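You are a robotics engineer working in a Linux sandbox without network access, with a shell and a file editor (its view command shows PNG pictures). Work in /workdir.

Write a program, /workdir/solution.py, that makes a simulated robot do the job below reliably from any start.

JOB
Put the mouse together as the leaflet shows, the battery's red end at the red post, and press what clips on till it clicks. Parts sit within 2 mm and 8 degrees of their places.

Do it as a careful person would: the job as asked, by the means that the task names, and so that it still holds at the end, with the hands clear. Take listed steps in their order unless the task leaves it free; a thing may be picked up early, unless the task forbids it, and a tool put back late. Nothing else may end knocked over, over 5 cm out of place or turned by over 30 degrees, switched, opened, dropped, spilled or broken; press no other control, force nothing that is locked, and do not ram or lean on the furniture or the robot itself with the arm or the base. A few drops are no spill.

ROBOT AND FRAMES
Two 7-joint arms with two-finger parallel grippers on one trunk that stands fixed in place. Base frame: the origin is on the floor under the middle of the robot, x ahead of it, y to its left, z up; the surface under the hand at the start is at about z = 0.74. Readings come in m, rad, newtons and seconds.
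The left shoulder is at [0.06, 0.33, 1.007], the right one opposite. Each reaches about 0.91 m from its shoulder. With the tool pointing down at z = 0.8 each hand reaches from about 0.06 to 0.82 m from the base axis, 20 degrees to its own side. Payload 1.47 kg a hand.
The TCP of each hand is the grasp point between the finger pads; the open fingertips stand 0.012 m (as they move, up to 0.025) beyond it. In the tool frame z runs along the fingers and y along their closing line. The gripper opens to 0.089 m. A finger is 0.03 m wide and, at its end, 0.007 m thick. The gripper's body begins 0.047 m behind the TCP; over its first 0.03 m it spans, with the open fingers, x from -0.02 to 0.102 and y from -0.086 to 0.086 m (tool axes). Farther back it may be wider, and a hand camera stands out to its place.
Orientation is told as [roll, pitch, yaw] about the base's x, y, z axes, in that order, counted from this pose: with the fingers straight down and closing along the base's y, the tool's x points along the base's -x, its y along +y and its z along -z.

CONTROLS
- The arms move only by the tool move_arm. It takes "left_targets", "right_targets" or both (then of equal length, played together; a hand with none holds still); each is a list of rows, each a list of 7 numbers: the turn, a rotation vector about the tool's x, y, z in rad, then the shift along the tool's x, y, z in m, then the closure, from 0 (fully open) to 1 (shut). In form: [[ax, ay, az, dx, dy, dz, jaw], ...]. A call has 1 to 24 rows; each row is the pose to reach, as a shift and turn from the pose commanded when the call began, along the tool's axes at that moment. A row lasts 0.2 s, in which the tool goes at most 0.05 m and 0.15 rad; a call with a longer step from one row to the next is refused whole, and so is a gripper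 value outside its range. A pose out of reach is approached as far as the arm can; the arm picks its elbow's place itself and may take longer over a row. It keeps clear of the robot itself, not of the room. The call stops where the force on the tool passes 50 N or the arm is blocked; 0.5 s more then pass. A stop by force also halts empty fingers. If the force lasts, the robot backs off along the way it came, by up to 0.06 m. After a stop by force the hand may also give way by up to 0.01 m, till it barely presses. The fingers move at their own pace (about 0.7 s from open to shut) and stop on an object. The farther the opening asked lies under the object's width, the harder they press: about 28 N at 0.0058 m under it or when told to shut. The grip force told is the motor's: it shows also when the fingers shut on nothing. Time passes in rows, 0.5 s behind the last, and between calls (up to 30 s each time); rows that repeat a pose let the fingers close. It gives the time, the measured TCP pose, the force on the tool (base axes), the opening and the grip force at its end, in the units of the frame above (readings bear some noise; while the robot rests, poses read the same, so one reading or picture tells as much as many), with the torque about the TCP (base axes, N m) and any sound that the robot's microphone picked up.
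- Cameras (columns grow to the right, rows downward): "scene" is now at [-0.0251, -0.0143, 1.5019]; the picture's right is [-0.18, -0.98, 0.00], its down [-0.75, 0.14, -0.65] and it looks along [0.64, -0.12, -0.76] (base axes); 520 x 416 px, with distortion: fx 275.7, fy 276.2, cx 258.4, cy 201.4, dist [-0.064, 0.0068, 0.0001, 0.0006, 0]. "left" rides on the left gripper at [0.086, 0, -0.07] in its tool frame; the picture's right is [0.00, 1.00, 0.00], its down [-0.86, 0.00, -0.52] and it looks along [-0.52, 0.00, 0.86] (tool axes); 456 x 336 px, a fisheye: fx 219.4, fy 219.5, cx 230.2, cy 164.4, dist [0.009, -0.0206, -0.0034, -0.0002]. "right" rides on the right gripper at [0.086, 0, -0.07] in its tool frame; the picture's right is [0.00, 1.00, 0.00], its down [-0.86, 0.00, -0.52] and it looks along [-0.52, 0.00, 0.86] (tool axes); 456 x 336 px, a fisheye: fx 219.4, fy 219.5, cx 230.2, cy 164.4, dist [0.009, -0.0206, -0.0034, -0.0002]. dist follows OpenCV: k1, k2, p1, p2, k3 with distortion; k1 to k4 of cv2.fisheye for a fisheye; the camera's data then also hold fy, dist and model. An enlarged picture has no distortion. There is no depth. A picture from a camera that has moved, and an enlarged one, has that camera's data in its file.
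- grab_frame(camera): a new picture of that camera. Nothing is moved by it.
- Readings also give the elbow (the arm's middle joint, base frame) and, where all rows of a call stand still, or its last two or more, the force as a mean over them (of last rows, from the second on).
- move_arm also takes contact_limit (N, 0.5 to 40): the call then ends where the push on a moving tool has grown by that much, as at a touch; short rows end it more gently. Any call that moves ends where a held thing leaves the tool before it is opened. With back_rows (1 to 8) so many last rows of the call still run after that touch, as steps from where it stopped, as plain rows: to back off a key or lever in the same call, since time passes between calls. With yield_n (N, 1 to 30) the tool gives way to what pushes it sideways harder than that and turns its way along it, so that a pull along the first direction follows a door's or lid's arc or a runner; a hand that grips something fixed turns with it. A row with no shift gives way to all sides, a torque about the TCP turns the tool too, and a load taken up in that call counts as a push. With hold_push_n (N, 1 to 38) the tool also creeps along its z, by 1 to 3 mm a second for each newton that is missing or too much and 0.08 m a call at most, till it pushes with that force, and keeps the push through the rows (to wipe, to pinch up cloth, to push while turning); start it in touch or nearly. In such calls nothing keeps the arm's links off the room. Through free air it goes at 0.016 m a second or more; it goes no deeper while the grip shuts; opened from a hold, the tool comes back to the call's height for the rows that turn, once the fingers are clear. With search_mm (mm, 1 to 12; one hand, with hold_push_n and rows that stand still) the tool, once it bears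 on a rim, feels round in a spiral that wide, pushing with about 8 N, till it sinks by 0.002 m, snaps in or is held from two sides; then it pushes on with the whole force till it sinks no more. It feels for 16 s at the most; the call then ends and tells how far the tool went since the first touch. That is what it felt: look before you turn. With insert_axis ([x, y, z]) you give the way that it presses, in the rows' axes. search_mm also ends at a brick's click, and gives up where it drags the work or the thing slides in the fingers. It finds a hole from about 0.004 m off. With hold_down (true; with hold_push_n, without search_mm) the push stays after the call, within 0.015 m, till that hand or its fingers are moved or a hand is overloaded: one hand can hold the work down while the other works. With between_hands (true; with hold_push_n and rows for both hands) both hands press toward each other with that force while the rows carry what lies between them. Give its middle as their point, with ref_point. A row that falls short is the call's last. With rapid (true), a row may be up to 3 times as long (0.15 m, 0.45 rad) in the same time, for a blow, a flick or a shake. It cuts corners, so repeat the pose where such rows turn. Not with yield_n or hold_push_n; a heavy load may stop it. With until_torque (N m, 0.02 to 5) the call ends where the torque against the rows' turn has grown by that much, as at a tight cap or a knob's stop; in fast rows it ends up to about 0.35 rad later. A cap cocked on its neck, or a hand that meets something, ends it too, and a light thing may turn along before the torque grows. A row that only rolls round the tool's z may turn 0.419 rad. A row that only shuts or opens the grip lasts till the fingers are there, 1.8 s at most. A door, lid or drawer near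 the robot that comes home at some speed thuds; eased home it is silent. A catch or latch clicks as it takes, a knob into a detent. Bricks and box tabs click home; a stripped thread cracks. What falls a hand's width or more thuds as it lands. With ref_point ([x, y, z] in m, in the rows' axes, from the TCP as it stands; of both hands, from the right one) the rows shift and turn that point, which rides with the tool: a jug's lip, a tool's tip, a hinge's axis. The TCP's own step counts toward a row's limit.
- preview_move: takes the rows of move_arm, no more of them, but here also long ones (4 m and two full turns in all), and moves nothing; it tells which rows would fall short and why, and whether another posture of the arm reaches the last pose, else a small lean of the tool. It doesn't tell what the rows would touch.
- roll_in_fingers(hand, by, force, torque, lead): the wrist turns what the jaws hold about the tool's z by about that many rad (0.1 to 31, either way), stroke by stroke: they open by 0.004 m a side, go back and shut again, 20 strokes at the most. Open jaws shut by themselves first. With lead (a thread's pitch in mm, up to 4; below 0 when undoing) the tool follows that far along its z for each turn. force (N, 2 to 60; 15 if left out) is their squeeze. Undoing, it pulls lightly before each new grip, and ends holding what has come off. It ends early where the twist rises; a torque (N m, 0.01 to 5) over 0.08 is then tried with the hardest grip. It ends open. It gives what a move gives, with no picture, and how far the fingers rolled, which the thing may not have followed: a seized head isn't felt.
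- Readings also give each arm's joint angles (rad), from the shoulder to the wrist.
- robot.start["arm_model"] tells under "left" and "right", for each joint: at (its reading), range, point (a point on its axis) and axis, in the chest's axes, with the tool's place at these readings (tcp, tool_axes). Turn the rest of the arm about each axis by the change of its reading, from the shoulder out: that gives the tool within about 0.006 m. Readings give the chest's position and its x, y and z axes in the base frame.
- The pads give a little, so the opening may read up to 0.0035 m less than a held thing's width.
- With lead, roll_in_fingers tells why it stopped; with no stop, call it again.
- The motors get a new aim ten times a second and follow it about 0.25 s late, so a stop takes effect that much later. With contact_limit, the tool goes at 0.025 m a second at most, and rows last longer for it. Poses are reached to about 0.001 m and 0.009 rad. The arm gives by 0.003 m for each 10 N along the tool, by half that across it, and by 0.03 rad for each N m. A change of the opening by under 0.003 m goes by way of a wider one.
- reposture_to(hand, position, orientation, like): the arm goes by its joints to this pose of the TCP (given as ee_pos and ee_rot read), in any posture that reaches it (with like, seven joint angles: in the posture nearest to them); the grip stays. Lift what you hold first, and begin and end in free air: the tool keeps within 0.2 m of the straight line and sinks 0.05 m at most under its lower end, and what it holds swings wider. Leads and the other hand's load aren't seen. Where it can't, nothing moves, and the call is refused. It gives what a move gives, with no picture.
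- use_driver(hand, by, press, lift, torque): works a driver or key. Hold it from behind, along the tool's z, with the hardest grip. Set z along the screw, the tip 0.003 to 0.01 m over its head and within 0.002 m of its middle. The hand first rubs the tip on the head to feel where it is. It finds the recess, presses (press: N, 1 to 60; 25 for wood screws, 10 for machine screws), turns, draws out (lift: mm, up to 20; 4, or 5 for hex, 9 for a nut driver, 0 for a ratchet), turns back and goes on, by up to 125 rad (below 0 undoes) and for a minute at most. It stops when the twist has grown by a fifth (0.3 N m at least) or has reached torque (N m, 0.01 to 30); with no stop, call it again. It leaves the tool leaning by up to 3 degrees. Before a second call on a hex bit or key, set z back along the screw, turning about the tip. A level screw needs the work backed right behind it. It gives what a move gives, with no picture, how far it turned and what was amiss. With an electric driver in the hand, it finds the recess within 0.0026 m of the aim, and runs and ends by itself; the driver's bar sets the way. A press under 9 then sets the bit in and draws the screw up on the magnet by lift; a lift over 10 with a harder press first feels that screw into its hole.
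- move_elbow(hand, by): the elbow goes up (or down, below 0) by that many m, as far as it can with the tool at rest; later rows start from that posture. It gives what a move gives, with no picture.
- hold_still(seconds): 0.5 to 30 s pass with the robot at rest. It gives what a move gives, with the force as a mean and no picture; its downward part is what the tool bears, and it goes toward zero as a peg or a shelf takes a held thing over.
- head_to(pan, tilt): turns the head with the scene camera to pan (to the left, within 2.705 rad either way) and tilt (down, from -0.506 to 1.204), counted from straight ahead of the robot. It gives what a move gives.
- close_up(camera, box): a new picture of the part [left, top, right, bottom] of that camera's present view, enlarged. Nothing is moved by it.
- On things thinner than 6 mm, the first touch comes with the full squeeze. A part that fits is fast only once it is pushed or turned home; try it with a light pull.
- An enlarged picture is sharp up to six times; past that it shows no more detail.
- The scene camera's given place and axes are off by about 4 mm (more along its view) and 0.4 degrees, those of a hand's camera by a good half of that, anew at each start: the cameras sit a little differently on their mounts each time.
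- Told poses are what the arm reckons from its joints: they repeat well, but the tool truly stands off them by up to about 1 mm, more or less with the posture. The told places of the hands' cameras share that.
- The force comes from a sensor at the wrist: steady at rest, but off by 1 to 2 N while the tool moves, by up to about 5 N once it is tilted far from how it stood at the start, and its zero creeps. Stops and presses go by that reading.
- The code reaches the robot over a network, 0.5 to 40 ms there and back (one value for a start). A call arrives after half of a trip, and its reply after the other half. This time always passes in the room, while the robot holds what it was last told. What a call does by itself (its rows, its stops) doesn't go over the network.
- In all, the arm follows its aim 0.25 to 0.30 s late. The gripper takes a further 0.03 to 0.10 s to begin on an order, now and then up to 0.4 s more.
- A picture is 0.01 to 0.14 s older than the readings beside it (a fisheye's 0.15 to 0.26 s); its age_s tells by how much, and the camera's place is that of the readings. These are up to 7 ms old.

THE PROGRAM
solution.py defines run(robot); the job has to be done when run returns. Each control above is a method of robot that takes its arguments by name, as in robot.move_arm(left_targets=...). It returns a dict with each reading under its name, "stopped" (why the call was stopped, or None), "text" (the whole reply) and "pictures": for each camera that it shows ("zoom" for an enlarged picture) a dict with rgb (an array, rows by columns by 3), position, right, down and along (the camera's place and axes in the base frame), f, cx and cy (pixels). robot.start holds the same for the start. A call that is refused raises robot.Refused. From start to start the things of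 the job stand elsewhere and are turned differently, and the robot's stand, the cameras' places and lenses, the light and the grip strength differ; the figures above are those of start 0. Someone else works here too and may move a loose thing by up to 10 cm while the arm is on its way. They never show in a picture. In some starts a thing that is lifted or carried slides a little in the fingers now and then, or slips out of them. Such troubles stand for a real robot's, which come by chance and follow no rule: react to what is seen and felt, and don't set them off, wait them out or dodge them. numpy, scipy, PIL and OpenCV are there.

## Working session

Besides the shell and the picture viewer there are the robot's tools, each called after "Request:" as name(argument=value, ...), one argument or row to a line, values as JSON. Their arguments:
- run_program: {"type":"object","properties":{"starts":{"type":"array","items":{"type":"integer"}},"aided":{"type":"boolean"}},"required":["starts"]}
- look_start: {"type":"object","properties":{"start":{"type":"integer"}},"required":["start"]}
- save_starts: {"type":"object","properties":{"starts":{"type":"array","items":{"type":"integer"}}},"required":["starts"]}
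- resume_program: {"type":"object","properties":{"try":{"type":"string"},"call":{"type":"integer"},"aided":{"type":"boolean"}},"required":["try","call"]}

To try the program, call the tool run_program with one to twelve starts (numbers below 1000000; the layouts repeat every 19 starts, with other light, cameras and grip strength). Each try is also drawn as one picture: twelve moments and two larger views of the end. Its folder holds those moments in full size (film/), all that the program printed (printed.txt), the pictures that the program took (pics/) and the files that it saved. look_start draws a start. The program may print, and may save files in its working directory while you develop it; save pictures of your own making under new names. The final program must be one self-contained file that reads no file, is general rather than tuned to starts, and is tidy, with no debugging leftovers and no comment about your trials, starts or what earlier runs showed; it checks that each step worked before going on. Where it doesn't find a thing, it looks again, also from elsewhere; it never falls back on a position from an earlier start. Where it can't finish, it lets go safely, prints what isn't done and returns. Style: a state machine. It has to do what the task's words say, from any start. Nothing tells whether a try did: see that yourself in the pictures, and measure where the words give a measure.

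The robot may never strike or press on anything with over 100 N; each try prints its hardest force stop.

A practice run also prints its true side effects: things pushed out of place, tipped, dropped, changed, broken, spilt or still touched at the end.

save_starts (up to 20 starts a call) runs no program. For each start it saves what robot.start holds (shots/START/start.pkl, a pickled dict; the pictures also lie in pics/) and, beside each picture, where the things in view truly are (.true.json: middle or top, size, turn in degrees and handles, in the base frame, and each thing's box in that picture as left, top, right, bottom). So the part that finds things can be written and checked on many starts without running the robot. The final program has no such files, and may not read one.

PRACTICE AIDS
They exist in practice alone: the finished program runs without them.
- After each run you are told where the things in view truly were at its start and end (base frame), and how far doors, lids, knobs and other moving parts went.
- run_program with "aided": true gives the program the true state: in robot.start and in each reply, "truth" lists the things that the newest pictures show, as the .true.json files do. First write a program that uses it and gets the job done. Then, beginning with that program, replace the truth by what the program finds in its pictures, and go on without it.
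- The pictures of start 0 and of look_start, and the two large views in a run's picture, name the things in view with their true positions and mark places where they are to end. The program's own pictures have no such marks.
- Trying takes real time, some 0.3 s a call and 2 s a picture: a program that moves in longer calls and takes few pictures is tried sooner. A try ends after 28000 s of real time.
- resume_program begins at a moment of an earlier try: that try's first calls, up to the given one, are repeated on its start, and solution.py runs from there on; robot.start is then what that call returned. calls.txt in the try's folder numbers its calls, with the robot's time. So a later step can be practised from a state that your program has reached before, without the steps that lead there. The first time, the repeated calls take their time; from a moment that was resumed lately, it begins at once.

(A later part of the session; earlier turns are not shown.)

Request:
run_program(
  starts=[0,1,2,3,4,5,6,7,8,9,10,11],
  aided=true,
)

```text
start 0: the program ran to its end; ended at 17 s after 12 calls; force stops 0; side effects: none; picture: runs/012_start0/film.png
truly, at the start (base frame, m): blue receiver middle [0.618, 0.169, 0.759], turned -79.0 degrees; brass weight middle [0.776, 0.12, 0.759], turned 107.0 degrees; brass weight middle [0.683, 0.186, 0.759], turned 17.0 degrees; yellow lens middle [0.464, -0.149, 0.747], turned -3.0 degrees; mouse circuit board middle [0.572, 0.032, 0.767], turned -90.0 degrees; grey scroll wheel middle [0.732, -0.223, 0.764], turned -90.0 degrees; mouse battery middle [0.735, 0.197, 0.758], turned -128.0 degrees; white speed button middle [0.677, -0.262, 0.763], turned 165.0 degrees; pink button cover middle [0.553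, -0.232, 0.761], turned 109.0 degrees; grey button cover middle [0.583, -0.065, 0.761], turned 161.0 degrees; pink palm shell middle [0.565, -0.339, 0.768], turned -156.0 degrees; blue t-shirt middle [0.569, 0.364, 0.773], its own corners (two of the hem, then the upper outer ends) [[0.689, 0.327, 0.746], [0.576, 0.426, 0.746], [0.557, 0.4, 0.745], [0.613, 0.289, 0.745]], the middle of its top edge [0.505, 0.388, 0.749], 20% lying open; green t-shirt middle [0.57, -0.572, 0.773], its own corners (two of the hem, then the upper outer ends) [[0.689, -0.609, 0.746], [0.577, -0.51, 0.746], [0.557, -0.536, 0.745], [0.613, -0.647, 0.745]], the middle of its top edge [0.505, -0.548, 0.749], 20% lying open; cream basket middle [0.582, 0.37, 0.77], turned -90.0 degrees; green project board middle [0.637, -0.098, 0.753], turned -90.0 degrees; yellow basket middle [0.582, -0.566, 0.77], turned -90.0 degrees
truly, at the end (base frame, m): blue receiver middle [0.618, 0.169, 0.759], turned -79.0 degrees; brass weight middle [0.683, 0.186, 0.759], turned 17.0 degrees; yellow lens middle [0.464, -0.149, 0.747], turned -3.0 degrees; mouse circuit board middle [0.572, 0.032, 0.767], turned -90.0 degrees; grey scroll wheel middle [0.732, -0.223, 0.764], turned -90.0 degrees; mouse battery middle [0.735, 0.197, 0.758], turned -128.0 degrees; white speed button middle [0.677, -0.262, 0.763], turned 165.0 degrees; pink button cover middle [0.553, -0.232, 0.761], turned 109.0 degrees; grey button cover middle [0.583, -0.065, 0.761], turned 161.0 degrees; pink palm shell middle [0.565, -0.339, 0.768], turned -156.0 degrees; blue t-shirt middle [0.569, 0.364, 0.773], its own corners (two of the hem, then the upper outer ends) [[0.689, 0.327, 0.746], [0.576, 0.426, 0.746], [0.557, 0.4, 0.745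], [0.613, 0.289, 0.745]], the middle of its top edge [0.505, 0.388, 0.749], 20% lying open; cream basket middle [0.582, 0.37, 0.77], turned -90.0 degrees; green t-shirt middle [0.57, -0.572, 0.773], its own corners (two of the hem, then the upper outer ends) [[0.689, -0.609, 0.746], [0.577, -0.51, 0.746], [0.557, -0.536, 0.745], [0.613, -0.647, 0.745]], the middle of its top edge [0.505, -0.548, 0.749], 20% lying open; yellow basket middle [0.582, -0.566, 0.77], turned -90.0 degrees
bench 0.3 0.3
left [-0.01  -0.553 -0.176  2.445 -0.094  1.244 -0.506] [-0.22 -0.55  0.    2.45  0.    1.24 -0.6 ]
right [ 0.291 -0.611 -0.419  2.443 -0.246  1.272 -0.363] [-0.22 -0.55  0.    2.45 -0.    1.24 -0.6 ]
real 12 ['stopped', 'text', '5.62 times; it has an f, cx and cy of its own', 'truth', 'pictures'] 5.62 times; it has an f, cx and cy of its own

start 1: the program ran to its end; ended at 16 s after 12 calls; force stops 0; side effects: none; picture: runs/012_start1/film.png
truly, at the start (base frame, m): yellow lens middle [0.464, -0.215, 0.747], turned 52.0 degrees; mouse circuit board middle [0.572, 0.032, 0.767], turned -90.0 degrees; mouse battery middle [0.703, 0.048, 0.758], turned 94.0 degrees; red microswitch middle [0.503, 0.029, 0.756], turned -70.0 degrees; white speed button middle [0.772, -0.176, 0.763], turned 142.0 degrees; pink button cover middle [0.546, -0.143, 0.761], turned -23.0 degrees; grey button cover middle [0.481, -0.088, 0.753], turned 86.0 degrees; pink palm shell middle [0.564, -0.214, 0.768], turned 113.0 degrees; green t-shirt middle [0.57, -0.572, 0.773], its own corners (two of the hem, then the upper outer ends) [[0.689, -0.609, 0.746], [0.577, -0.51, 0.746], [0.557, -0.536, 0.745], [0.613, -0.647, 0.745]], the middle of its top edge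 [0.505, -0.548, 0.749], 20% lying open; yellow basket middle [0.582, -0.566, 0.77], turned -90.0 degrees; green project board middle [0.637, -0.098, 0.753], turned -90.0 degrees
truly, at the end (base frame, m): yellow lens middle [0.464, -0.215, 0.747], turned 52.0 degrees; mouse circuit board middle [0.572, 0.032, 0.767], turned -90.0 degrees; mouse battery middle [0.703, 0.048, 0.758], turned 94.0 degrees; red microswitch middle [0.503, 0.029, 0.756], turned -70.0 degrees; white speed button middle [0.772, -0.176, 0.763], turned 142.0 degrees; pink button cover middle [0.546, -0.143, 0.761], turned -23.0 degrees; grey button cover middle [0.481, -0.088, 0.753], turned 86.0 degrees; pink palm shell middle [0.564, -0.214, 0.768], turned 113.0 degrees; blue t-shirt middle [0.569, 0.364, 0.773], its own corners (two of the hem, then the upper outer ends) [[0.689, 0.327, 0.746], [0.576, 0.426, 0.746], [0.557, 0.4, 0.745], [0.613, 0.289, 0.745]], the middle of its top edge [0.505, 0.388, 0.749], 20% lying open; cream basket middle [0.582, 0.37, 0.77], turned -90.0 degrees; green t-shirt middle [0.57, -0.572, 0.773], its own corners (two of the hem, then the upper outer ends) [[0.689, -0.609, 0.746], [0.577, -0.51, 0.746], [0.557, -0.536, 0.745], [0.613, -0.647, 0.745]], the middle of its top edge [0.505, -0.548, 0.749], 20% lying open; yellow basket middle [0.582, -0.566, 0.77], turned -90.0 degrees
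bench 0.3 0.42
left [-0.161 -0.541 -0.054  2.443 -0.026  1.244 -0.576] [-0.22 -0.55  0.    2.45  0.    1.24 -0.6 ]
right [ 0.29  -0.607 -0.415  2.443 -0.244  1.272 -0.36 ] [-0.22 -0.55 -0.    2.45 -0.    1.24 -0.6 ]
real 11 ['stopped', 'text', '5.20 times; it has an f, cx and cy of its own', 'truth', 'pictures'] 5.20 times; it has an f, cx and cy of its own

start 2: the program ran to its end; ended at 21 s after 13 calls; force stops 0; side effects: none; picture: runs/012_start2/film.png
truly, at the start (base frame, m): blue receiver middle [0.635, -0.209, 0.759], turned 41.0 degrees; brass weight middle [0.48, -0.034, 0.746], turned -89.0 degrees; brass weight middle [0.515, 0.014, 0.759], turned 176.0 degrees; mouse circuit board middle [0.572, 0.032, 0.767], turned -90.0 degrees; grey scroll wheel middle [0.732, -0.223, 0.764], turned -90.0 degrees; mouse battery middle [0.775, 0.189, 0.758], turned 35.0 degrees; white speed button middle [0.718, 0.054, 0.763], turned 156.0 degrees; pink button cover middle [0.756, -0.13, 0.761], turned 127.0 degrees; grey button cover middle [0.622, -0.254, 0.761], turned 16.0 degrees; pink palm shell middle [0.745, -0.323, 0.768], turned -132.0 degrees; blue t-shirt middle [0.569, 0.364, 0.773], its own corners (two of the hem, then the upper outer ends) [[0.689, 0.327, 0.746], [0.576, 0.426, 0.746], [0.557, 0.4, 0.745], [0.613, 0.289, 0.745]], the middle of its top edge [0.505, 0.388, 0.749], 20% lying open; cream basket middle [0.582, 0.37, 0.77], turned -90.0 degrees; green project board middle [0.637, -0.098, 0.753], turned -90.0 degrees
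truly, at the end (base frame, m): blue receiver middle [0.635, -0.209, 0.759], turned 41.0 degrees; brass weight middle [0.48, -0.034, 0.746], turned -89.0 degrees; brass weight middle [0.515, 0.014, 0.759], turned 176.0 degrees; mouse circuit board middle [0.572, 0.032, 0.767], turned -90.0 degrees; grey scroll wheel middle [0.732, -0.223, 0.764], turned -90.0 degrees; mouse battery middle [0.775, 0.189, 0.758], turned 35.0 degrees; red microswitch middle [0.515, -0.094, 0.756], turned 124.0 degrees; white speed button middle [0.718, 0.054, 0.763], turned 156.0 degrees; pink button cover middle [0.756, -0.13, 0.761], turned 127.0 degrees; grey button cover middle [0.622, -0.254, 0.761], turned 16.0 degrees; pink palm shell middle [0.745, -0.323, 0.768], turned -132.0 degrees; blue t-shirt middle [0.569, 0.364, 0.773], its own corners (two of the hem, then the upper outer ends) [[0.689, 0.327, 0.746], [0.576, 0.426, 0.746], [0.557, 0.4, 0.745], [0.613, 0.289, 0.745]], the middle of its top edge [0.505, 0.388, 0.749], 20% lying open; cream basket middle [0.582, 0.37, 0.77], turned -90.0 degrees; green t-shirt middle [0.57, -0.572, 0.773], its own corners (two of the hem, then the upper outer ends) [[0.689, -0.609, 0.746], [0.577, -0.51, 0.746], [0.557, -0.536, 0.745], [0.613, -0.647, 0.745]], the middle of its top edge [0.505, -0.548, 0.749], 20% lying open; yellow basket middle [0.582, -0.566, 0.77], turned -90.0 degrees
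bench 0.3 0.36
left [-0.044 -0.555 -0.152  2.449 -0.079  1.243 -0.524] [-0.22 -0.55  0.    2.45  0.    1.24 -0.6 ]
right [ 0.127 -0.569 -0.286  2.442 -0.162  1.258 -0.445] [-0.22 -0.55 -0.    2.45 -0.    1.24 -0.6 ]
real 12 ['stopped', 'text', '6.69 times; it has an f, cx and cy of its own', 'truth', 'pictures'] 6.69 times; it has an f, cx and cy of its own

start 3: the program ran to its end; ended at 19 s after 13 calls; force stops 0; side effects: none; picture: runs/012_start3/film.png
truly, at the start (base frame, m): brass weight middle [0.562, 0.175, 0.759], turned -164.0 degrees; mouse circuit board middle [0.572, 0.132, 0.767], turned -90.0 degrees; mouse battery middle [0.664, 0.104, 0.758], turned 147.0 degrees; white speed button middle [0.471, 0.133, 0.747], turned -91.0 degrees; pink button cover middle [0.553, -0.078, 0.761], turned 43.0 degrees; grey button cover middle [0.773, 0.078, 0.76], turned -37.0 degrees; pink palm shell middle [0.76, -0.249, 0.768], turned -8.0 degrees; green project board middle [0.637, 0.002, 0.753], turned -90.0 degrees; black mouse base middle [0.667, 0.002, 0.761], turned -90.0 degrees; blue t-shirt middle [0.569, 0.464, 0.773], its own corners (two of the hem, then the upper outer ends) [[0.689, 0.427, 0.746], [0.576, 0.526, 0.746], [0.557, 0.5, 0.745], [0.613, 0.389, 0.745]], the middle of its top edge [0.505, 0.488, 0.749], 20% lying open; cream basket middle [0.582, 0.47, 0.77], turned -90.0 degrees; green t-shirt middle [0.57, -0.472, 0.773], its own corners (two of the hem, then the upper outer ends) [[0.689, -0.509, 0.746], [0.577, -0.41, 0.746], [0.557, -0.436, 0.745], [0.613, -0.547, 0.745]], the middle of its top edge [0.505, -0.448, 0.749], 20% lying open
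truly, at the end (base frame, m): brass weight middle [0.562, 0.175, 0.759], turned -164.0 degrees; mouse circuit board middle [0.572, 0.132, 0.767], turned -90.0 degrees; mouse battery middle [0.664, 0.104, 0.758], turned 147.0 degrees; red microswitch middle [0.472, -0.003, 0.745], turned -72.0 degrees; white speed button middle [0.471, 0.133, 0.747], turned -91.0 degrees; pink button cover middle [0.553, -0.078, 0.761], turned 43.0 degrees; grey button cover middle [0.773, 0.078, 0.76], turned -37.0 degrees; pink palm shell middle [0.76, -0.249, 0.768], turned -8.0 degrees; blue t-shirt middle [0.569, 0.464, 0.773], its own corners (two of the hem, then the upper outer ends) [[0.689, 0.427, 0.746], [0.576, 0.526, 0.746], [0.557, 0.5, 0.745], [0.613, 0.389, 0.745]], the middle of its top edge [0.505, 0.488, 0.749], 20% lying open; green t-shirt middle [0.57, -0.472, 0.773], its own corners (two of the hem, then the upper outer ends) [[0.689, -0.509, 0.746], [0.577, -0.41, 0.746], [0.557, -0.436, 0.745], [0.613, -0.547, 0.745]], the middle of its top edge [0.505, -0.448, 0.749], 20% lying open; yellow basket middle [0.582, -0.466, 0.77], turned -90.0 degrees; cream basket middle [0.582, 0.47, 0.77], turned -90.0 degrees
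bench 0.3 0.63
left [-0.045 -0.553 -0.147  2.447 -0.079  1.241 -0.525] [-0.22 -0.55  0.    2.45 -0.    1.24 -0.6 ]
right [ 0.168 -0.581 -0.321  2.445 -0.182  1.257 -0.426] [-0.22 -0.55 -0.    2.45 -0.    1.24 -0.6 ]
real 16 ['stopped', 'text', '6.20 times; it has an f, cx and cy of its own', 'truth', 'pictures'] 6.20 times; it has an f, cx and cy of its own

start 4: the program ran to its end; ended at 17 s after 13 calls; force stops 0; side effects: none; picture: runs/012_start4/film.png
truly, at the start (base frame, m): blue receiver middle [0.53, 0.078, 0.748], turned -168.0 degrees; brass weight middle [0.651, 0.103, 0.759], turned -30.0 degrees; mouse circuit board middle [0.622, 0.182, 0.767], turned -90.0 degrees; mouse battery middle [0.74, 0.327, 0.758], turned -9.0 degrees; white speed button middle [0.588, -0.024, 0.763], turned -23.0 degrees; pink button cover middle [0.666, -0.211, 0.761], turned 57.0 degrees; grey button cover middle [0.722, -0.036, 0.761], turned 54.0 degrees; pink palm shell middle [0.518, 0.188, 0.764], turned 133.0 degrees; blue t-shirt middle [0.619, 0.514, 0.773], its own corners (two of the hem, then the upper outer ends) [[0.739, 0.477, 0.746], [0.626, 0.576, 0.746], [0.607, 0.55, 0.745], [0.663, 0.439, 0.745]], the middle of its top edge [0.555, 0.538, 0.749], 20% lying open; cream basket middle [0.632, 0.52, 0.77], turned -90.0 degrees
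truly, at the end (base frame, m): blue receiver middle [0.53, 0.078, 0.748], turned -168.0 degrees; brass weight middle [0.651, 0.103, 0.759], turned -30.0 degrees; mouse circuit board middle [0.622, 0.182, 0.767], turned -90.0 degrees; mouse battery middle [0.74, 0.327, 0.758], turned -9.0 degrees; white speed button middle [0.588, -0.024, 0.763], turned -23.0 degrees; pink button cover middle [0.666, -0.211, 0.761], turned 57.0 degrees; grey button cover middle [0.722, -0.036, 0.761], turned 54.0 degrees; pink palm shell middle [0.518, 0.188, 0.764], turned 133.0 degrees; green t-shirt middle [0.62, -0.422, 0.773], its own corners (two of the hem, then the upper outer ends) [[0.739, -0.459, 0.746], [0.627, -0.36, 0.746], [0.607, -0.386, 0.745], [0.663, -0.497, 0.745]], the middle of its top edge [0.555, -0.398, 0.749], 20% lying open; blue t-shirt middle [0.619, 0.514, 0.773], its own corners (two of the hem, then the upper outer ends) [[0.739, 0.477, 0.746], [0.626, 0.576, 0.746], [0.607, 0.55, 0.745], [0.663, 0.439, 0.745]], the middle of its top edge [0.555, 0.538, 0.749], 20% lying open; yellow basket middle [0.632, -0.416, 0.77], turned -90.0 degrees; cream basket middle [0.632, 0.52, 0.77], turned -90.0 degrees
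bench 0.3 0.43
left [ 0.483 -0.663 -0.56   2.431 -0.349  1.312 -0.262] [-0.22 -0.55  0.    2.45  0.    1.24 -0.6 ]
right [-0.138 -0.545 -0.073  2.442 -0.037  1.246 -0.567] [-0.22 -0.55 -0.    2.45 -0.    1.24 -0.6 ]
real 11 ['stopped', 'text', '6.30 times; it has an f, cx and cy of its own', 'truth', 'pictures'] 6.30 times; it has an f, cx and cy of its own

start 5: the program ran to its end; ended at 19 s after 13 calls; force stops 0; side effects: none; picture: runs/012_start5/film.png
truly, at the start (base frame, m): brass weight middle [0.58, -0.204, 0.759], turned -172.0 degrees; yellow lens middle [0.713, 0.022, 0.758], turned -91.0 degrees; mouse circuit board middle [0.572, -0.018, 0.767], turned -90.0 degrees; mouse battery middle [0.667, 0.07, 0.758], turned -55.0 degrees; white speed button middle [0.463, -0.147, 0.752], turned -136.0 degrees; pink button cover middle [0.58, -0.146, 0.761], turned -31.0 degrees; grey button cover middle [0.733, -0.337, 0.761], turned 130.0 degrees; pink palm shell middle [0.58, -0.407, 0.768], turned -2.0 degrees; green t-shirt middle [0.569, -0.622, 0.773], its own corners (two of the hem, then the upper outer ends) [[0.689, -0.659, 0.746], [0.576, -0.56, 0.746], [0.557, -0.587, 0.745], [0.613, -0.697, 0.745]], the middle of its top edge [0.505, -0.599, 0.749], 20% lying open; blue t-shirt middle [0.569, 0.314, 0.773], its own corners (two of the hem, then the upper outer ends) [[0.689, 0.277, 0.746], [0.576, 0.376, 0.746], [0.557, 0.349, 0.745], [0.613, 0.239, 0.745]], the middle of its top edge [0.505, 0.337, 0.749], 20% lying open; yellow basket middle [0.582, -0.616, 0.77], turned -90.0 degrees; green project board middle [0.637, -0.148, 0.753], turned -90.0 degrees; cream basket middle [0.582, 0.32, 0.77], turned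 -90.0 degrees; black mouse base middle [0.667, -0.148, 0.761], turned -90.0 degrees
truly, at the end (base frame, m): blue receiver middle [0.608, -0.287, 0.759], turned 97.0 degrees; brass weight middle [0.58, -0.204, 0.759], turned -172.0 degrees; mouse circuit board middle [0.572, -0.018, 0.767], turned -90.0 degrees; mouse battery middle [0.667, 0.07, 0.758], turned -55.0 degrees; red microswitch middle [0.499, -0.189, 0.756], turned -68.0 degrees; white speed button middle [0.463, -0.147, 0.752], turned -136.0 degrees; pink button cover middle [0.58, -0.146, 0.761], turned -31.0 degrees; grey button cover middle [0.733, -0.337, 0.761], turned 130.0 degrees; pink palm shell middle [0.58, -0.407, 0.768], turned -2.0 degrees; blue t-shirt middle [0.569, 0.314, 0.773], its own corners (two of the hem, then the upper outer ends) [[0.689, 0.277, 0.746], [0.576, 0.376, 0.746], [0.557, 0.349, 0.745], [0.613, 0.239, 0.745]], the middle of its top edge [0.505, 0.337, 0.749], 20% lying open; cream basket middle [0.582, 0.32, 0.77], turned -90.0 degrees; green t-shirt middle [0.569, -0.622, 0.773], its own corners (two of the hem, then the upper outer ends) [[0.689, -0.659, 0.746], [0.576, -0.56, 0.746], [0.557, -0.587, 0.745], [0.613, -0.697, 0.745]], the middle of its top edge [0.505, -0.599, 0.749], 20% lying open; yellow basket middle [0.582, -0.616, 0.77], turned -90.0 degrees; green project board middle [0.637, -0.148, 0.753], turned -90.0 degrees
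bench 0.3 0.33
left [-0.003 -0.555 -0.183  2.443 -0.098  1.248 -0.506] [-0.22 -0.55  0.    2.45  0.    1.24 -0.6 ]
right [-2.180e-01 -5.450e-01 -2.000e-03  2.443e+00 -3.000e-03  1.244e+00
 -5.990e-01] [-0.22 -0.55  0.    2.45  0.    1.24 -0.6 ]
real 13 ['stopped', 'text', '5.96 times; it has an f, cx and cy of its own', 'truth', 'pictures'] 5.96 times; it has an f, cx and cy of its own

start 6: the program ran to its end; ended at 17 s after 12 calls; force stops 0; side effects: none; picture: runs/012_start6/film.png
truly, at the start (base frame, m): blue receiver middle [0.614, -0.173, 0.759], turned 137.0 degrees; brass weight middle [0.691, 0.085, 0.759], turned -28.0 degrees; brass weight middle [0.544, 0.013, 0.759], turned 170.0 degrees; yellow lens middle [0.584, 0.078, 0.758], turned 116.0 degrees; mouse circuit board middle [0.572, 0.132, 0.767], turned -90.0 degrees; grey scroll wheel middle [0.732, -0.123, 0.764], turned -90.0 degrees; mouse battery middle [0.676, 0.199, 0.758], turned 16.0 degrees; red microswitch middle [0.57, -0.016, 0.756], turned 138.0 degrees; white speed button middle [0.472, -0.047, 0.747], turned 89.0 degrees; pink button cover middle [0.739, -0.293, 0.76], turned -16.0 degrees; grey button cover middle [0.593, -0.212, 0.761], turned 12.0 degrees; pink palm shell middle [0.521, -0.16, 0.768], turned 28.0 degrees; green t-shirt middle [0.57, -0.472, 0.773], its own corners (two of the hem, then the upper outer ends) [[0.689, -0.509, 0.746], [0.577, -0.41, 0.746], [0.557, -0.436, 0.745], [0.613, -0.547, 0.745]], the middle of its top edge [0.505, -0.448, 0.749], 20% lying open; yellow basket middle [0.582, -0.466, 0.77], turned -90.0 degrees; green project board middle [0.637, 0.002, 0.753], turned -90.0 degrees; black mouse base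 middle [0.667, 0.002, 0.761], turned -90.0 degrees
truly, at the end (base frame, m): blue receiver middle [0.614, -0.173, 0.759], turned 137.0 degrees; brass weight middle [0.544, 0.013, 0.759], turned 170.0 degrees; yellow lens middle [0.584, 0.078, 0.758], turned 116.0 degrees; mouse circuit board middle [0.572, 0.132, 0.767], turned -90.0 degrees; mouse battery middle [0.676, 0.199, 0.758], turned 16.0 degrees; white speed button middle [0.472, -0.047, 0.747], turned 89.0 degrees; pink button cover middle [0.739, -0.293, 0.76], turned -16.0 degrees; grey button cover middle [0.593, -0.212, 0.761], turned 12.0 degrees; pink palm shell middle [0.521, -0.16, 0.768], turned 28.0 degrees; green t-shirt middle [0.57, -0.472, 0.773], its own corners (two of the hem, then the upper outer ends) [[0.689, -0.509, 0.746], [0.577, -0.41, 0.746], [0.557, -0.436, 0.745], [0.613, -0.547, 0.745]], the middle of its top edge [0.505, -0.448, 0.749], 20% lying open; blue t-shirt middle [0.569, 0.464, 0.773], its own corners (two of the hem, then the upper outer ends) [[0.689, 0.427, 0.746], [0.576, 0.526, 0.746], [0.557, 0.5, 0.745], [0.613, 0.389, 0.745]], the middle of its top edge [0.505, 0.488, 0.749], 20% lying open; yellow basket middle [0.582, -0.466, 0.77], turned -90.0 degrees; cream basket middle [0.582, 0.47, 0.77], turned -90.0 degrees
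bench 0.3 0.33
left [-0.042 -0.553 -0.15   2.447 -0.08   1.244 -0.52 ] [-0.22 -0.55 -0.    2.45 -0.    1.24 -0.6 ]
right [ 0.506 -0.67  -0.579  2.431 -0.36   1.316 -0.25 ] [-0.22 -0.55 -0.    2.45  0.    1.24 -0.6 ]
real 12 ['stopped', 'text', '6.28 times; it has an f, cx and cy of its own', 'truth', 'pictures'] 6.28 times; it has an f, cx and cy of its own

start 7: the program ran to its end; ended at 17 s after 12 calls; force stops 0; side effects: none; picture: runs/012_start7/film.png
truly, at the start (base frame, m): blue receiver middle [0.523, 0.21, 0.759], turned -106.0 degrees; brass weight middle [0.694, 0.285, 0.759], turned -101.0 degrees; yellow lens middle [0.649, 0.092, 0.758], turned -105.0 degrees; mouse circuit board middle [0.572, 0.132, 0.767], turned -90.0 degrees; mouse battery middle [0.799, 0.359, 0.747], turned -48.0 degrees; red microswitch middle [0.484, 0.272, 0.743], turned -73.0 degrees; white speed button middle [0.681, 0.145, 0.763], turned -128.0 degrees; pink button cover middle [0.544, -0.002, 0.761], turned 172.0 degrees; grey button cover middle [0.644, -0.25, 0.761], turned -74.0 degrees; pink palm shell middle [0.547, 0.053, 0.768], turned -49.0 degrees; green project board middle [0.637, 0.002, 0.753], turned -90.0 degrees; black mouse base middle [0.667, 0.002, 0.761], turned -90.0 degrees; blue t-shirt middle [0.569, 0.464, 0.773], its own corners (two of the hem, then the upper outer ends) [[0.689, 0.427, 0.746], [0.576, 0.526, 0.746], [0.557, 0.499, 0.745], [0.613, 0.389, 0.745]], the middle of its top edge [0.505, 0.487, 0.749], 20% lying open; cream basket middle [0.582, 0.47, 0.77], turned -90.0 degrees
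truly, at the end (base frame, m): mouse circuit board middle [0.572, 0.132, 0.767], turned -90.0 degrees; mouse battery middle [0.799, 0.359, 0.747], turned -48.0 degrees; white speed button middle [0.681, 0.145, 0.763], turned -128.0 degrees; pink button cover middle [0.544, -0.002, 0.761], turned 172.0 degrees; grey button cover middle [0.644, -0.25, 0.761], turned -74.0 degrees; pink palm shell middle [0.547, 0.053, 0.768], turned -49.0 degrees; green t-shirt middle [0.569, -0.472, 0.773], its own corners (two of the hem, then the upper outer ends) [[0.689, -0.509, 0.746], [0.576, -0.41, 0.746], [0.557, -0.437, 0.745], [0.613, -0.547, 0.745]], the middle of its top edge [0.505, -0.449, 0.749], 20% lying open; blue t-shirt middle [0.569, 0.464, 0.773], its own corners (two of the hem, then the upper outer ends) [[0.689, 0.427, 0.746], [0.576, 0.526, 0.746], [0.557, 0.499, 0.745], [0.613, 0.389, 0.745]], the middle of its top edge [0.505, 0.487, 0.749], 20% lying open; yellow basket middle [0.582, -0.466, 0.77], turned -90.0 degrees; cream basket middle [0.582, 0.47, 0.77], turned -90.0 degrees
bench 0.3 0.68
left [ 0.534 -0.684 -0.602  2.429 -0.375  1.325 -0.232] [-0.22 -0.55  0.    2.45  0.    1.24 -0.6 ]
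right [-0.086 -0.548 -0.112  2.447 -0.065  1.244 -0.539] [-0.22 -0.55 -0.    2.45 -0.    1.24 -0.6 ]
real 13 ['stopped', 'text', '5.54 times; it has an f, cx and cy of its own', 'truth', 'pictures'] 5.54 times; it has an f, cx and cy of its own

start 8: the program ran to its end; ended at 21 s after 13 calls; force stops 0; side effects: none; picture: runs/012_start8/film.png
truly, at the start (base frame, m): blue receiver middle [0.624, 0.153, 0.759], turned -89.0 degrees; brass weight middle [0.628, -0.155, 0.759], turned -163.0 degrees; yellow lens middle [0.471, -0.072, 0.745], turned -10.0 degrees; mouse circuit board middle [0.572, 0.082, 0.767], turned -90.0 degrees; grey scroll wheel middle [0.732, -0.173, 0.764], turned -90.0 degrees; mouse battery middle [0.76, 0.185, 0.758], turned -70.0 degrees; white speed button middle [0.574, 0.016, 0.763], turned 109.0 degrees; pink button cover middle [0.794, 0.079, 0.755], turned 139.0 degrees; grey button cover middle [0.577, -0.019, 0.761], turned 27.0 degrees; pink palm shell middle [0.48, 0.005, 0.766], turned 161.0 degrees; blue t-shirt middle [0.569, 0.414, 0.773], its own corners (two of the hem, then the upper outer ends) [[0.689, 0.377, 0.746], [0.576, 0.476, 0.746], [0.557, 0.449, 0.745], [0.613, 0.339, 0.745]], the middle of its top edge [0.505, 0.437, 0.749], 20% lying open; cream basket middle [0.582, 0.42, 0.77], turned -90.0 degrees; green project board middle [0.637, -0.048, 0.753], turned -90.0 degrees; black mouse base middle [0.667, -0.048, 0.761], turned -90.0 degrees
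truly, at the end (base frame, m): blue receiver middle [0.624, 0.153, 0.759], turned -89.0 degrees; brass weight middle [0.628, -0.155, 0.759], turned -163.0 degrees; yellow lens middle [0.471, -0.072, 0.745], turned -10.0 degrees; mouse circuit board middle [0.572, 0.082, 0.767], turned -90.0 degrees; grey scroll wheel middle [0.732, -0.173, 0.764], turned -90.0 degrees; mouse battery middle [0.76, 0.185, 0.758], turned -70.0 degrees; red microswitch middle [0.551, -0.085, 0.756], turned 93.0 degrees; white speed button middle [0.574, 0.016, 0.763], turned 109.0 degrees; pink button cover middle [0.794, 0.079, 0.755], turned 139.0 degrees; grey button cover middle [0.577, -0.019, 0.761], turned 27.0 degrees; pink palm shell middle [0.48, 0.005, 0.766], turned 161.0 degrees; blue t-shirt middle [0.569, 0.414, 0.773], its own corners (two of the hem, then the upper outer ends) [[0.689, 0.377, 0.746], [0.576, 0.476, 0.746], [0.557, 0.449, 0.745], [0.613, 0.339, 0.745]], the middle of its top edge [0.505, 0.437, 0.749], 20% lying open; cream basket middle [0.582, 0.42, 0.77], turned -90.0 degrees; green t-shirt middle [0.569, -0.522, 0.773], its own corners (two of the hem, then the upper outer ends) [[0.689, -0.559, 0.746], [0.576, -0.46, 0.746], [0.557, -0.487, 0.745], [0.613, -0.597, 0.745]], the middle of its top edge [0.505, -0.499, 0.749], 20% lying open; yellow basket middle [0.582, -0.516, 0.77], turned -90.0 degrees
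bench 0.29 0.3
left [-0.066 -0.552 -0.129  2.449 -0.073  1.239 -0.529] [-0.22 -0.55  0.    2.45  0.    1.24 -0.6 ]
right [ 0.028 -0.559 -0.209  2.445 -0.113  1.25  -0.492] [-0.22 -0.55 -0.    2.45 -0.    1.24 -0.6 ]
real 13 ['stopped', 'text', '5.17 times; it has an f, cx and cy of its own', 'truth', 'pictures'] 5.17 times; it has an f, cx and cy of its own

start 9: the program ran to its end; ended at 17 s after 12 calls; force stops 0; side effects: none; picture: runs/012_start9/film.png
truly, at the start (base frame, m): brass weight middle [0.475, 0.048, 0.748], turned -77.0 degrees; brass weight middle [0.618, 0.004, 0.759], turned -72.0 degrees; yellow lens middle [0.547, -0.205, 0.758], turned -176.0 degrees; mouse circuit board middle [0.572, 0.082, 0.767], turned -90.0 degrees; mouse battery middle [0.707, 0.265, 0.754], turned -118.0 degrees; white speed button middle [0.735, -0.331, 0.763], turned 157.0 degrees; pink button cover middle [0.473, -0.105, 0.756], turned -171.0 degrees; grey button cover middle [0.489, -0.262, 0.756], turned 57.0 degrees; pink palm shell middle [0.58, -0.103, 0.768], turned 84.0 degrees; blue t-shirt middle [0.569, 0.414, 0.773], its own corners (two of the hem, then the upper outer ends) [[0.689, 0.377, 0.746], [0.576, 0.476, 0.746], [0.557, 0.45, 0.745], [0.613, 0.339, 0.745]], the middle of its top edge [0.505, 0.438, 0.749], 20% lying open; cream basket middle [0.582, 0.42, 0.77], turned -90.0 degrees; green project board middle [0.637, -0.048, 0.753], turned -90.0 degrees; black mouse base middle [0.667, -0.048, 0.761], turned -90.0 degrees
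truly, at the end (base frame, m): brass weight middle [0.475, 0.048, 0.748], turned -77.0 degrees; brass weight middle [0.618, 0.004, 0.759], turned -72.0 degrees; yellow lens middle [0.547, -0.205, 0.758], turned -176.0 degrees; mouse circuit board middle [0.572, 0.082, 0.767], turned -90.0 degrees; mouse battery middle [0.707, 0.265, 0.754], turned -118.0 degrees; white speed button middle [0.735, -0.331, 0.763], turned 157.0 degrees; pink button cover middle [0.473, -0.105, 0.756], turned -171.0 degrees; grey button cover middle [0.489, -0.262, 0.756], turned 57.0 degrees; pink palm shell middle [0.58, -0.103, 0.768], turned 84.0 degrees; blue t-shirt middle [0.569, 0.414, 0.773], its own corners (two of the hem, then the upper outer ends) [[0.689, 0.377, 0.746], [0.576, 0.476, 0.746], [0.557, 0.45, 0.745], [0.613, 0.339, 0.745]], the middle of its top edge [0.505, 0.438, 0.749], 20% lying open; green t-shirt middle [0.57, -0.522, 0.773], its own corners (two of the hem, then the upper outer ends) [[0.689, -0.559, 0.746], [0.577, -0.46, 0.746], [0.557, -0.486, 0.745], [0.613, -0.597, 0.745]], the middle of its top edge [0.505, -0.498, 0.749], 20% lying open; cream basket middle [0.582, 0.42, 0.77], turned -90.0 degrees; yellow basket middle [0.582, -0.516, 0.77], turned -90.0 degrees
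bench 0.3 0.55
left [-0.033 -0.555 -0.159  2.449 -0.086  1.244 -0.518] [-0.22 -0.55 -0.    2.45  0.    1.24 -0.6 ]
right [ 0.396 -0.63  -0.503  2.433 -0.295  1.295 -0.307] [-0.22 -0.55 -0.    2.45  0.    1.24 -0.6 ]
real 12 ['stopped', 'text', '6.40 times; it has an f, cx and cy of its own', 'truth', 'pictures'] 6.40 times; it has an f, cx and cy of its own

start 10: the program ran to its end; ended at 20 s after 13 calls; force stops 0; side effects: none; picture: runs/012_start10/film.png
truly, at the start (base frame, m): blue receiver middle [0.587, 0.207, 0.759], turned -9.0 degrees; yellow lens middle [0.701, 0.266, 0.758], turned 21.0 degrees; mouse circuit board middle [0.572, 0.132, 0.767], turned -90.0 degrees; grey scroll wheel middle [0.732, -0.123, 0.764], turned -90.0 degrees; mouse battery middle [0.794, 0.15, 0.747], turned 89.0 degrees; white speed button middle [0.53, 0.132, 0.763], turned -76.0 degrees; pink button cover middle [0.577, -0.058, 0.761], turned -107.0 degrees; grey button cover middle [0.604, -0.28, 0.761], turned -109.0 degrees; pink palm shell middle [0.715, -0.255, 0.768], turned -69.0 degrees; green project board middle [0.637, 0.002, 0.753], turned -90.0 degrees; black mouse base middle [0.667, 0.002, 0.761], turned -90.0 degrees; blue t-shirt middle [0.569, 0.464, 0.773], its own corners (two of the hem, then the upper outer ends) [[0.689, 0.427, 0.746], [0.576, 0.526, 0.746], [0.557, 0.499, 0.745], [0.613, 0.389, 0.745]], the middle of its top edge [0.505, 0.487, 0.749], 20% lying open; cream basket middle [0.582, 0.47, 0.77], turned -90.0 degrees; green t-shirt middle [0.569, -0.472, 0.773], its own corners (two of the hem, then the upper outer ends) [[0.689, -0.509, 0.746], [0.576, -0.41, 0.746], [0.557, -0.437, 0.745], [0.613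, -0.547, 0.745]], the middle of its top edge [0.505, -0.449, 0.749], 20% lying open; yellow basket middle [0.582, -0.466, 0.77], turned -90.0 degrees
truly, at the end (base frame, m): mouse circuit board middle [0.572, 0.132, 0.767], turned -90.0 degrees; mouse battery middle [0.794, 0.15, 0.747], turned 89.0 degrees; red microswitch middle [0.5, -0.105, 0.756], turned -155.0 degrees; white speed button middle [0.53, 0.132, 0.763], turned -76.0 degrees; pink button cover middle [0.577, -0.058, 0.761], turned -107.0 degrees; grey button cover middle [0.604, -0.28, 0.761], turned -109.0 degrees; pink palm shell middle [0.715, -0.255, 0.768], turned -69.0 degrees; blue t-shirt middle [0.569, 0.464, 0.773], its own corners (two of the hem, then the upper outer ends) [[0.689, 0.427, 0.746], [0.576, 0.526, 0.746], [0.557, 0.499, 0.745], [0.613, 0.389, 0.745]], the middle of its top edge [0.505, 0.487, 0.749], 20% lying open; green t-shirt middle [0.569, -0.472, 0.773], its own corners (two of the hem, then the upper outer ends) [[0.689, -0.509, 0.746], [0.576, -0.41, 0.746], [0.557, -0.437, 0.745], [0.613, -0.547, 0.745]], the middle of its top edge [0.505, -0.449, 0.749], 20% lying open; cream basket middle [0.582, 0.47, 0.77], turned -90.0 degrees; yellow basket middle [0.582, -0.466, 0.77], turned -90.0 degrees
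bench 0.3 0.62
left [-0.084 -0.548 -0.115  2.447 -0.063  1.243 -0.543] [-0.22 -0.55 -0.    2.45 -0.    1.24 -0.6 ]
right [ 0.162 -0.583 -0.312  2.447 -0.182  1.257 -0.426] [-0.22 -0.55  0.    2.45  0.    1.24 -0.6 ]
real 16 ['stopped', 'text', '6.35 times; it has an f, cx and cy of its own', 'truth', 'pictures'] 6.35 times; it has an f, cx and cy of its own

start 11: the program ran to its end; ended at 18 s after 12 calls; force stops 0; side effects: none; picture: runs/012_start11/film.png
truly, at the start (base frame, m): blue receiver middle [0.539, 0.135, 0.759], turned -138.0 degrees; brass weight middle [0.639, 0.245, 0.759], turned -41.0 degrees; brass weight middle [0.518, 0.207, 0.759], turned -141.0 degrees; yellow lens middle [0.603, 0.134, 0.758], turned 155.0 degrees; mouse circuit board middle [0.572, 0.082, 0.767], turned -90.0 degrees; grey scroll wheel middle [0.732, -0.173, 0.764], turned -90.0 degrees; mouse battery middle [0.816, 0.137, 0.747], turned -93.0 degrees; red microswitch middle [0.504, 0.044, 0.756], turned -12.0 degrees; white speed button middle [0.61, -0.058, 0.763], turned 163.0 degrees; pink button cover middle [0.597, -0.254, 0.761], turned -94.0 degrees; grey button cover middle [0.796, -0.075, 0.744], turned -110.0 degrees; pink palm shell middle [0.525, -0.093, 0.768], turned 38.0 degrees; blue t-shirt middle [0.569, 0.414, 0.773], its own corners (two of the hem, then the upper outer ends) [[0.689, 0.377, 0.746], [0.576, 0.476, 0.746], [0.557, 0.45, 0.745], [0.613, 0.339, 0.745]], the middle of its top edge [0.505, 0.438, 0.749], 20% lying open; cream basket middle [0.582, 0.42, 0.77], turned -90.0 degrees; green project board middle [0.637, -0.048, 0.753], turned -90.0 degrees; black mouse base middle [0.667, -0.048, 0.761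], turned -90.0 degrees
truly, at the end (base frame, m): blue receiver middle [0.539, 0.135, 0.759], turned -138.0 degrees; brass weight middle [0.639, 0.245, 0.759], turned -41.0 degrees; brass weight middle [0.518, 0.207, 0.759], turned -141.0 degrees; yellow lens middle [0.603, 0.134, 0.758], turned 155.0 degrees; mouse circuit board middle [0.572, 0.082, 0.767], turned -90.0 degrees; grey scroll wheel middle [0.732, -0.173, 0.764], turned -90.0 degrees; mouse battery middle [0.816, 0.137, 0.747], turned -93.0 degrees; red microswitch middle [0.504, 0.044, 0.756], turned -12.0 degrees; white speed button middle [0.61, -0.058, 0.763], turned 163.0 degrees; pink button cover middle [0.597, -0.254, 0.761], turned -94.0 degrees; grey button cover middle [0.796, -0.075, 0.744], turned -110.0 degrees; pink palm shell middle [0.525, -0.093, 0.768], turned 38.0 degrees; blue t-shirt middle [0.569, 0.414, 0.773], its own corners (two of the hem, then the upper outer ends) [[0.689, 0.377, 0.746], [0.576, 0.476, 0.746], [0.557, 0.45, 0.745], [0.613, 0.339, 0.745]], the middle of its top edge [0.505, 0.438, 0.749], 20% lying open; green t-shirt middle [0.57, -0.522, 0.773], its own corners (two of the hem, then the upper outer ends) [[0.689, -0.559, 0.746], [0.577, -0.46, 0.746], [0.557, -0.486, 0.745], [0.613, -0.597, 0.745]], the middle of its top edge [0.505, -0.498, 0.749], 20% lying open; cream basket middle [0.582, 0.42, 0.77], turned -90.0 degrees; yellow basket middle [0.582, -0.516, 0.77], turned -90.0 degrees
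bench 0.3 0.31
left [ 0.414 -0.641 -0.511  2.435 -0.307  1.295 -0.302] [-0.22 -0.55 -0.    2.45 -0.    1.24 -0.6 ]
right [ 0.449 -0.653 -0.536  2.438 -0.332  1.3   -0.276] [-0.22 -0.55 -0.    2.45 -0.    1.24 -0.6 ]
real 13 ['stopped', 'text', '5.84 times; it has an f, cx and cy of its own', 'truth', 'pictures'] 5.84 times; it has an f, cx and cy of its own
```

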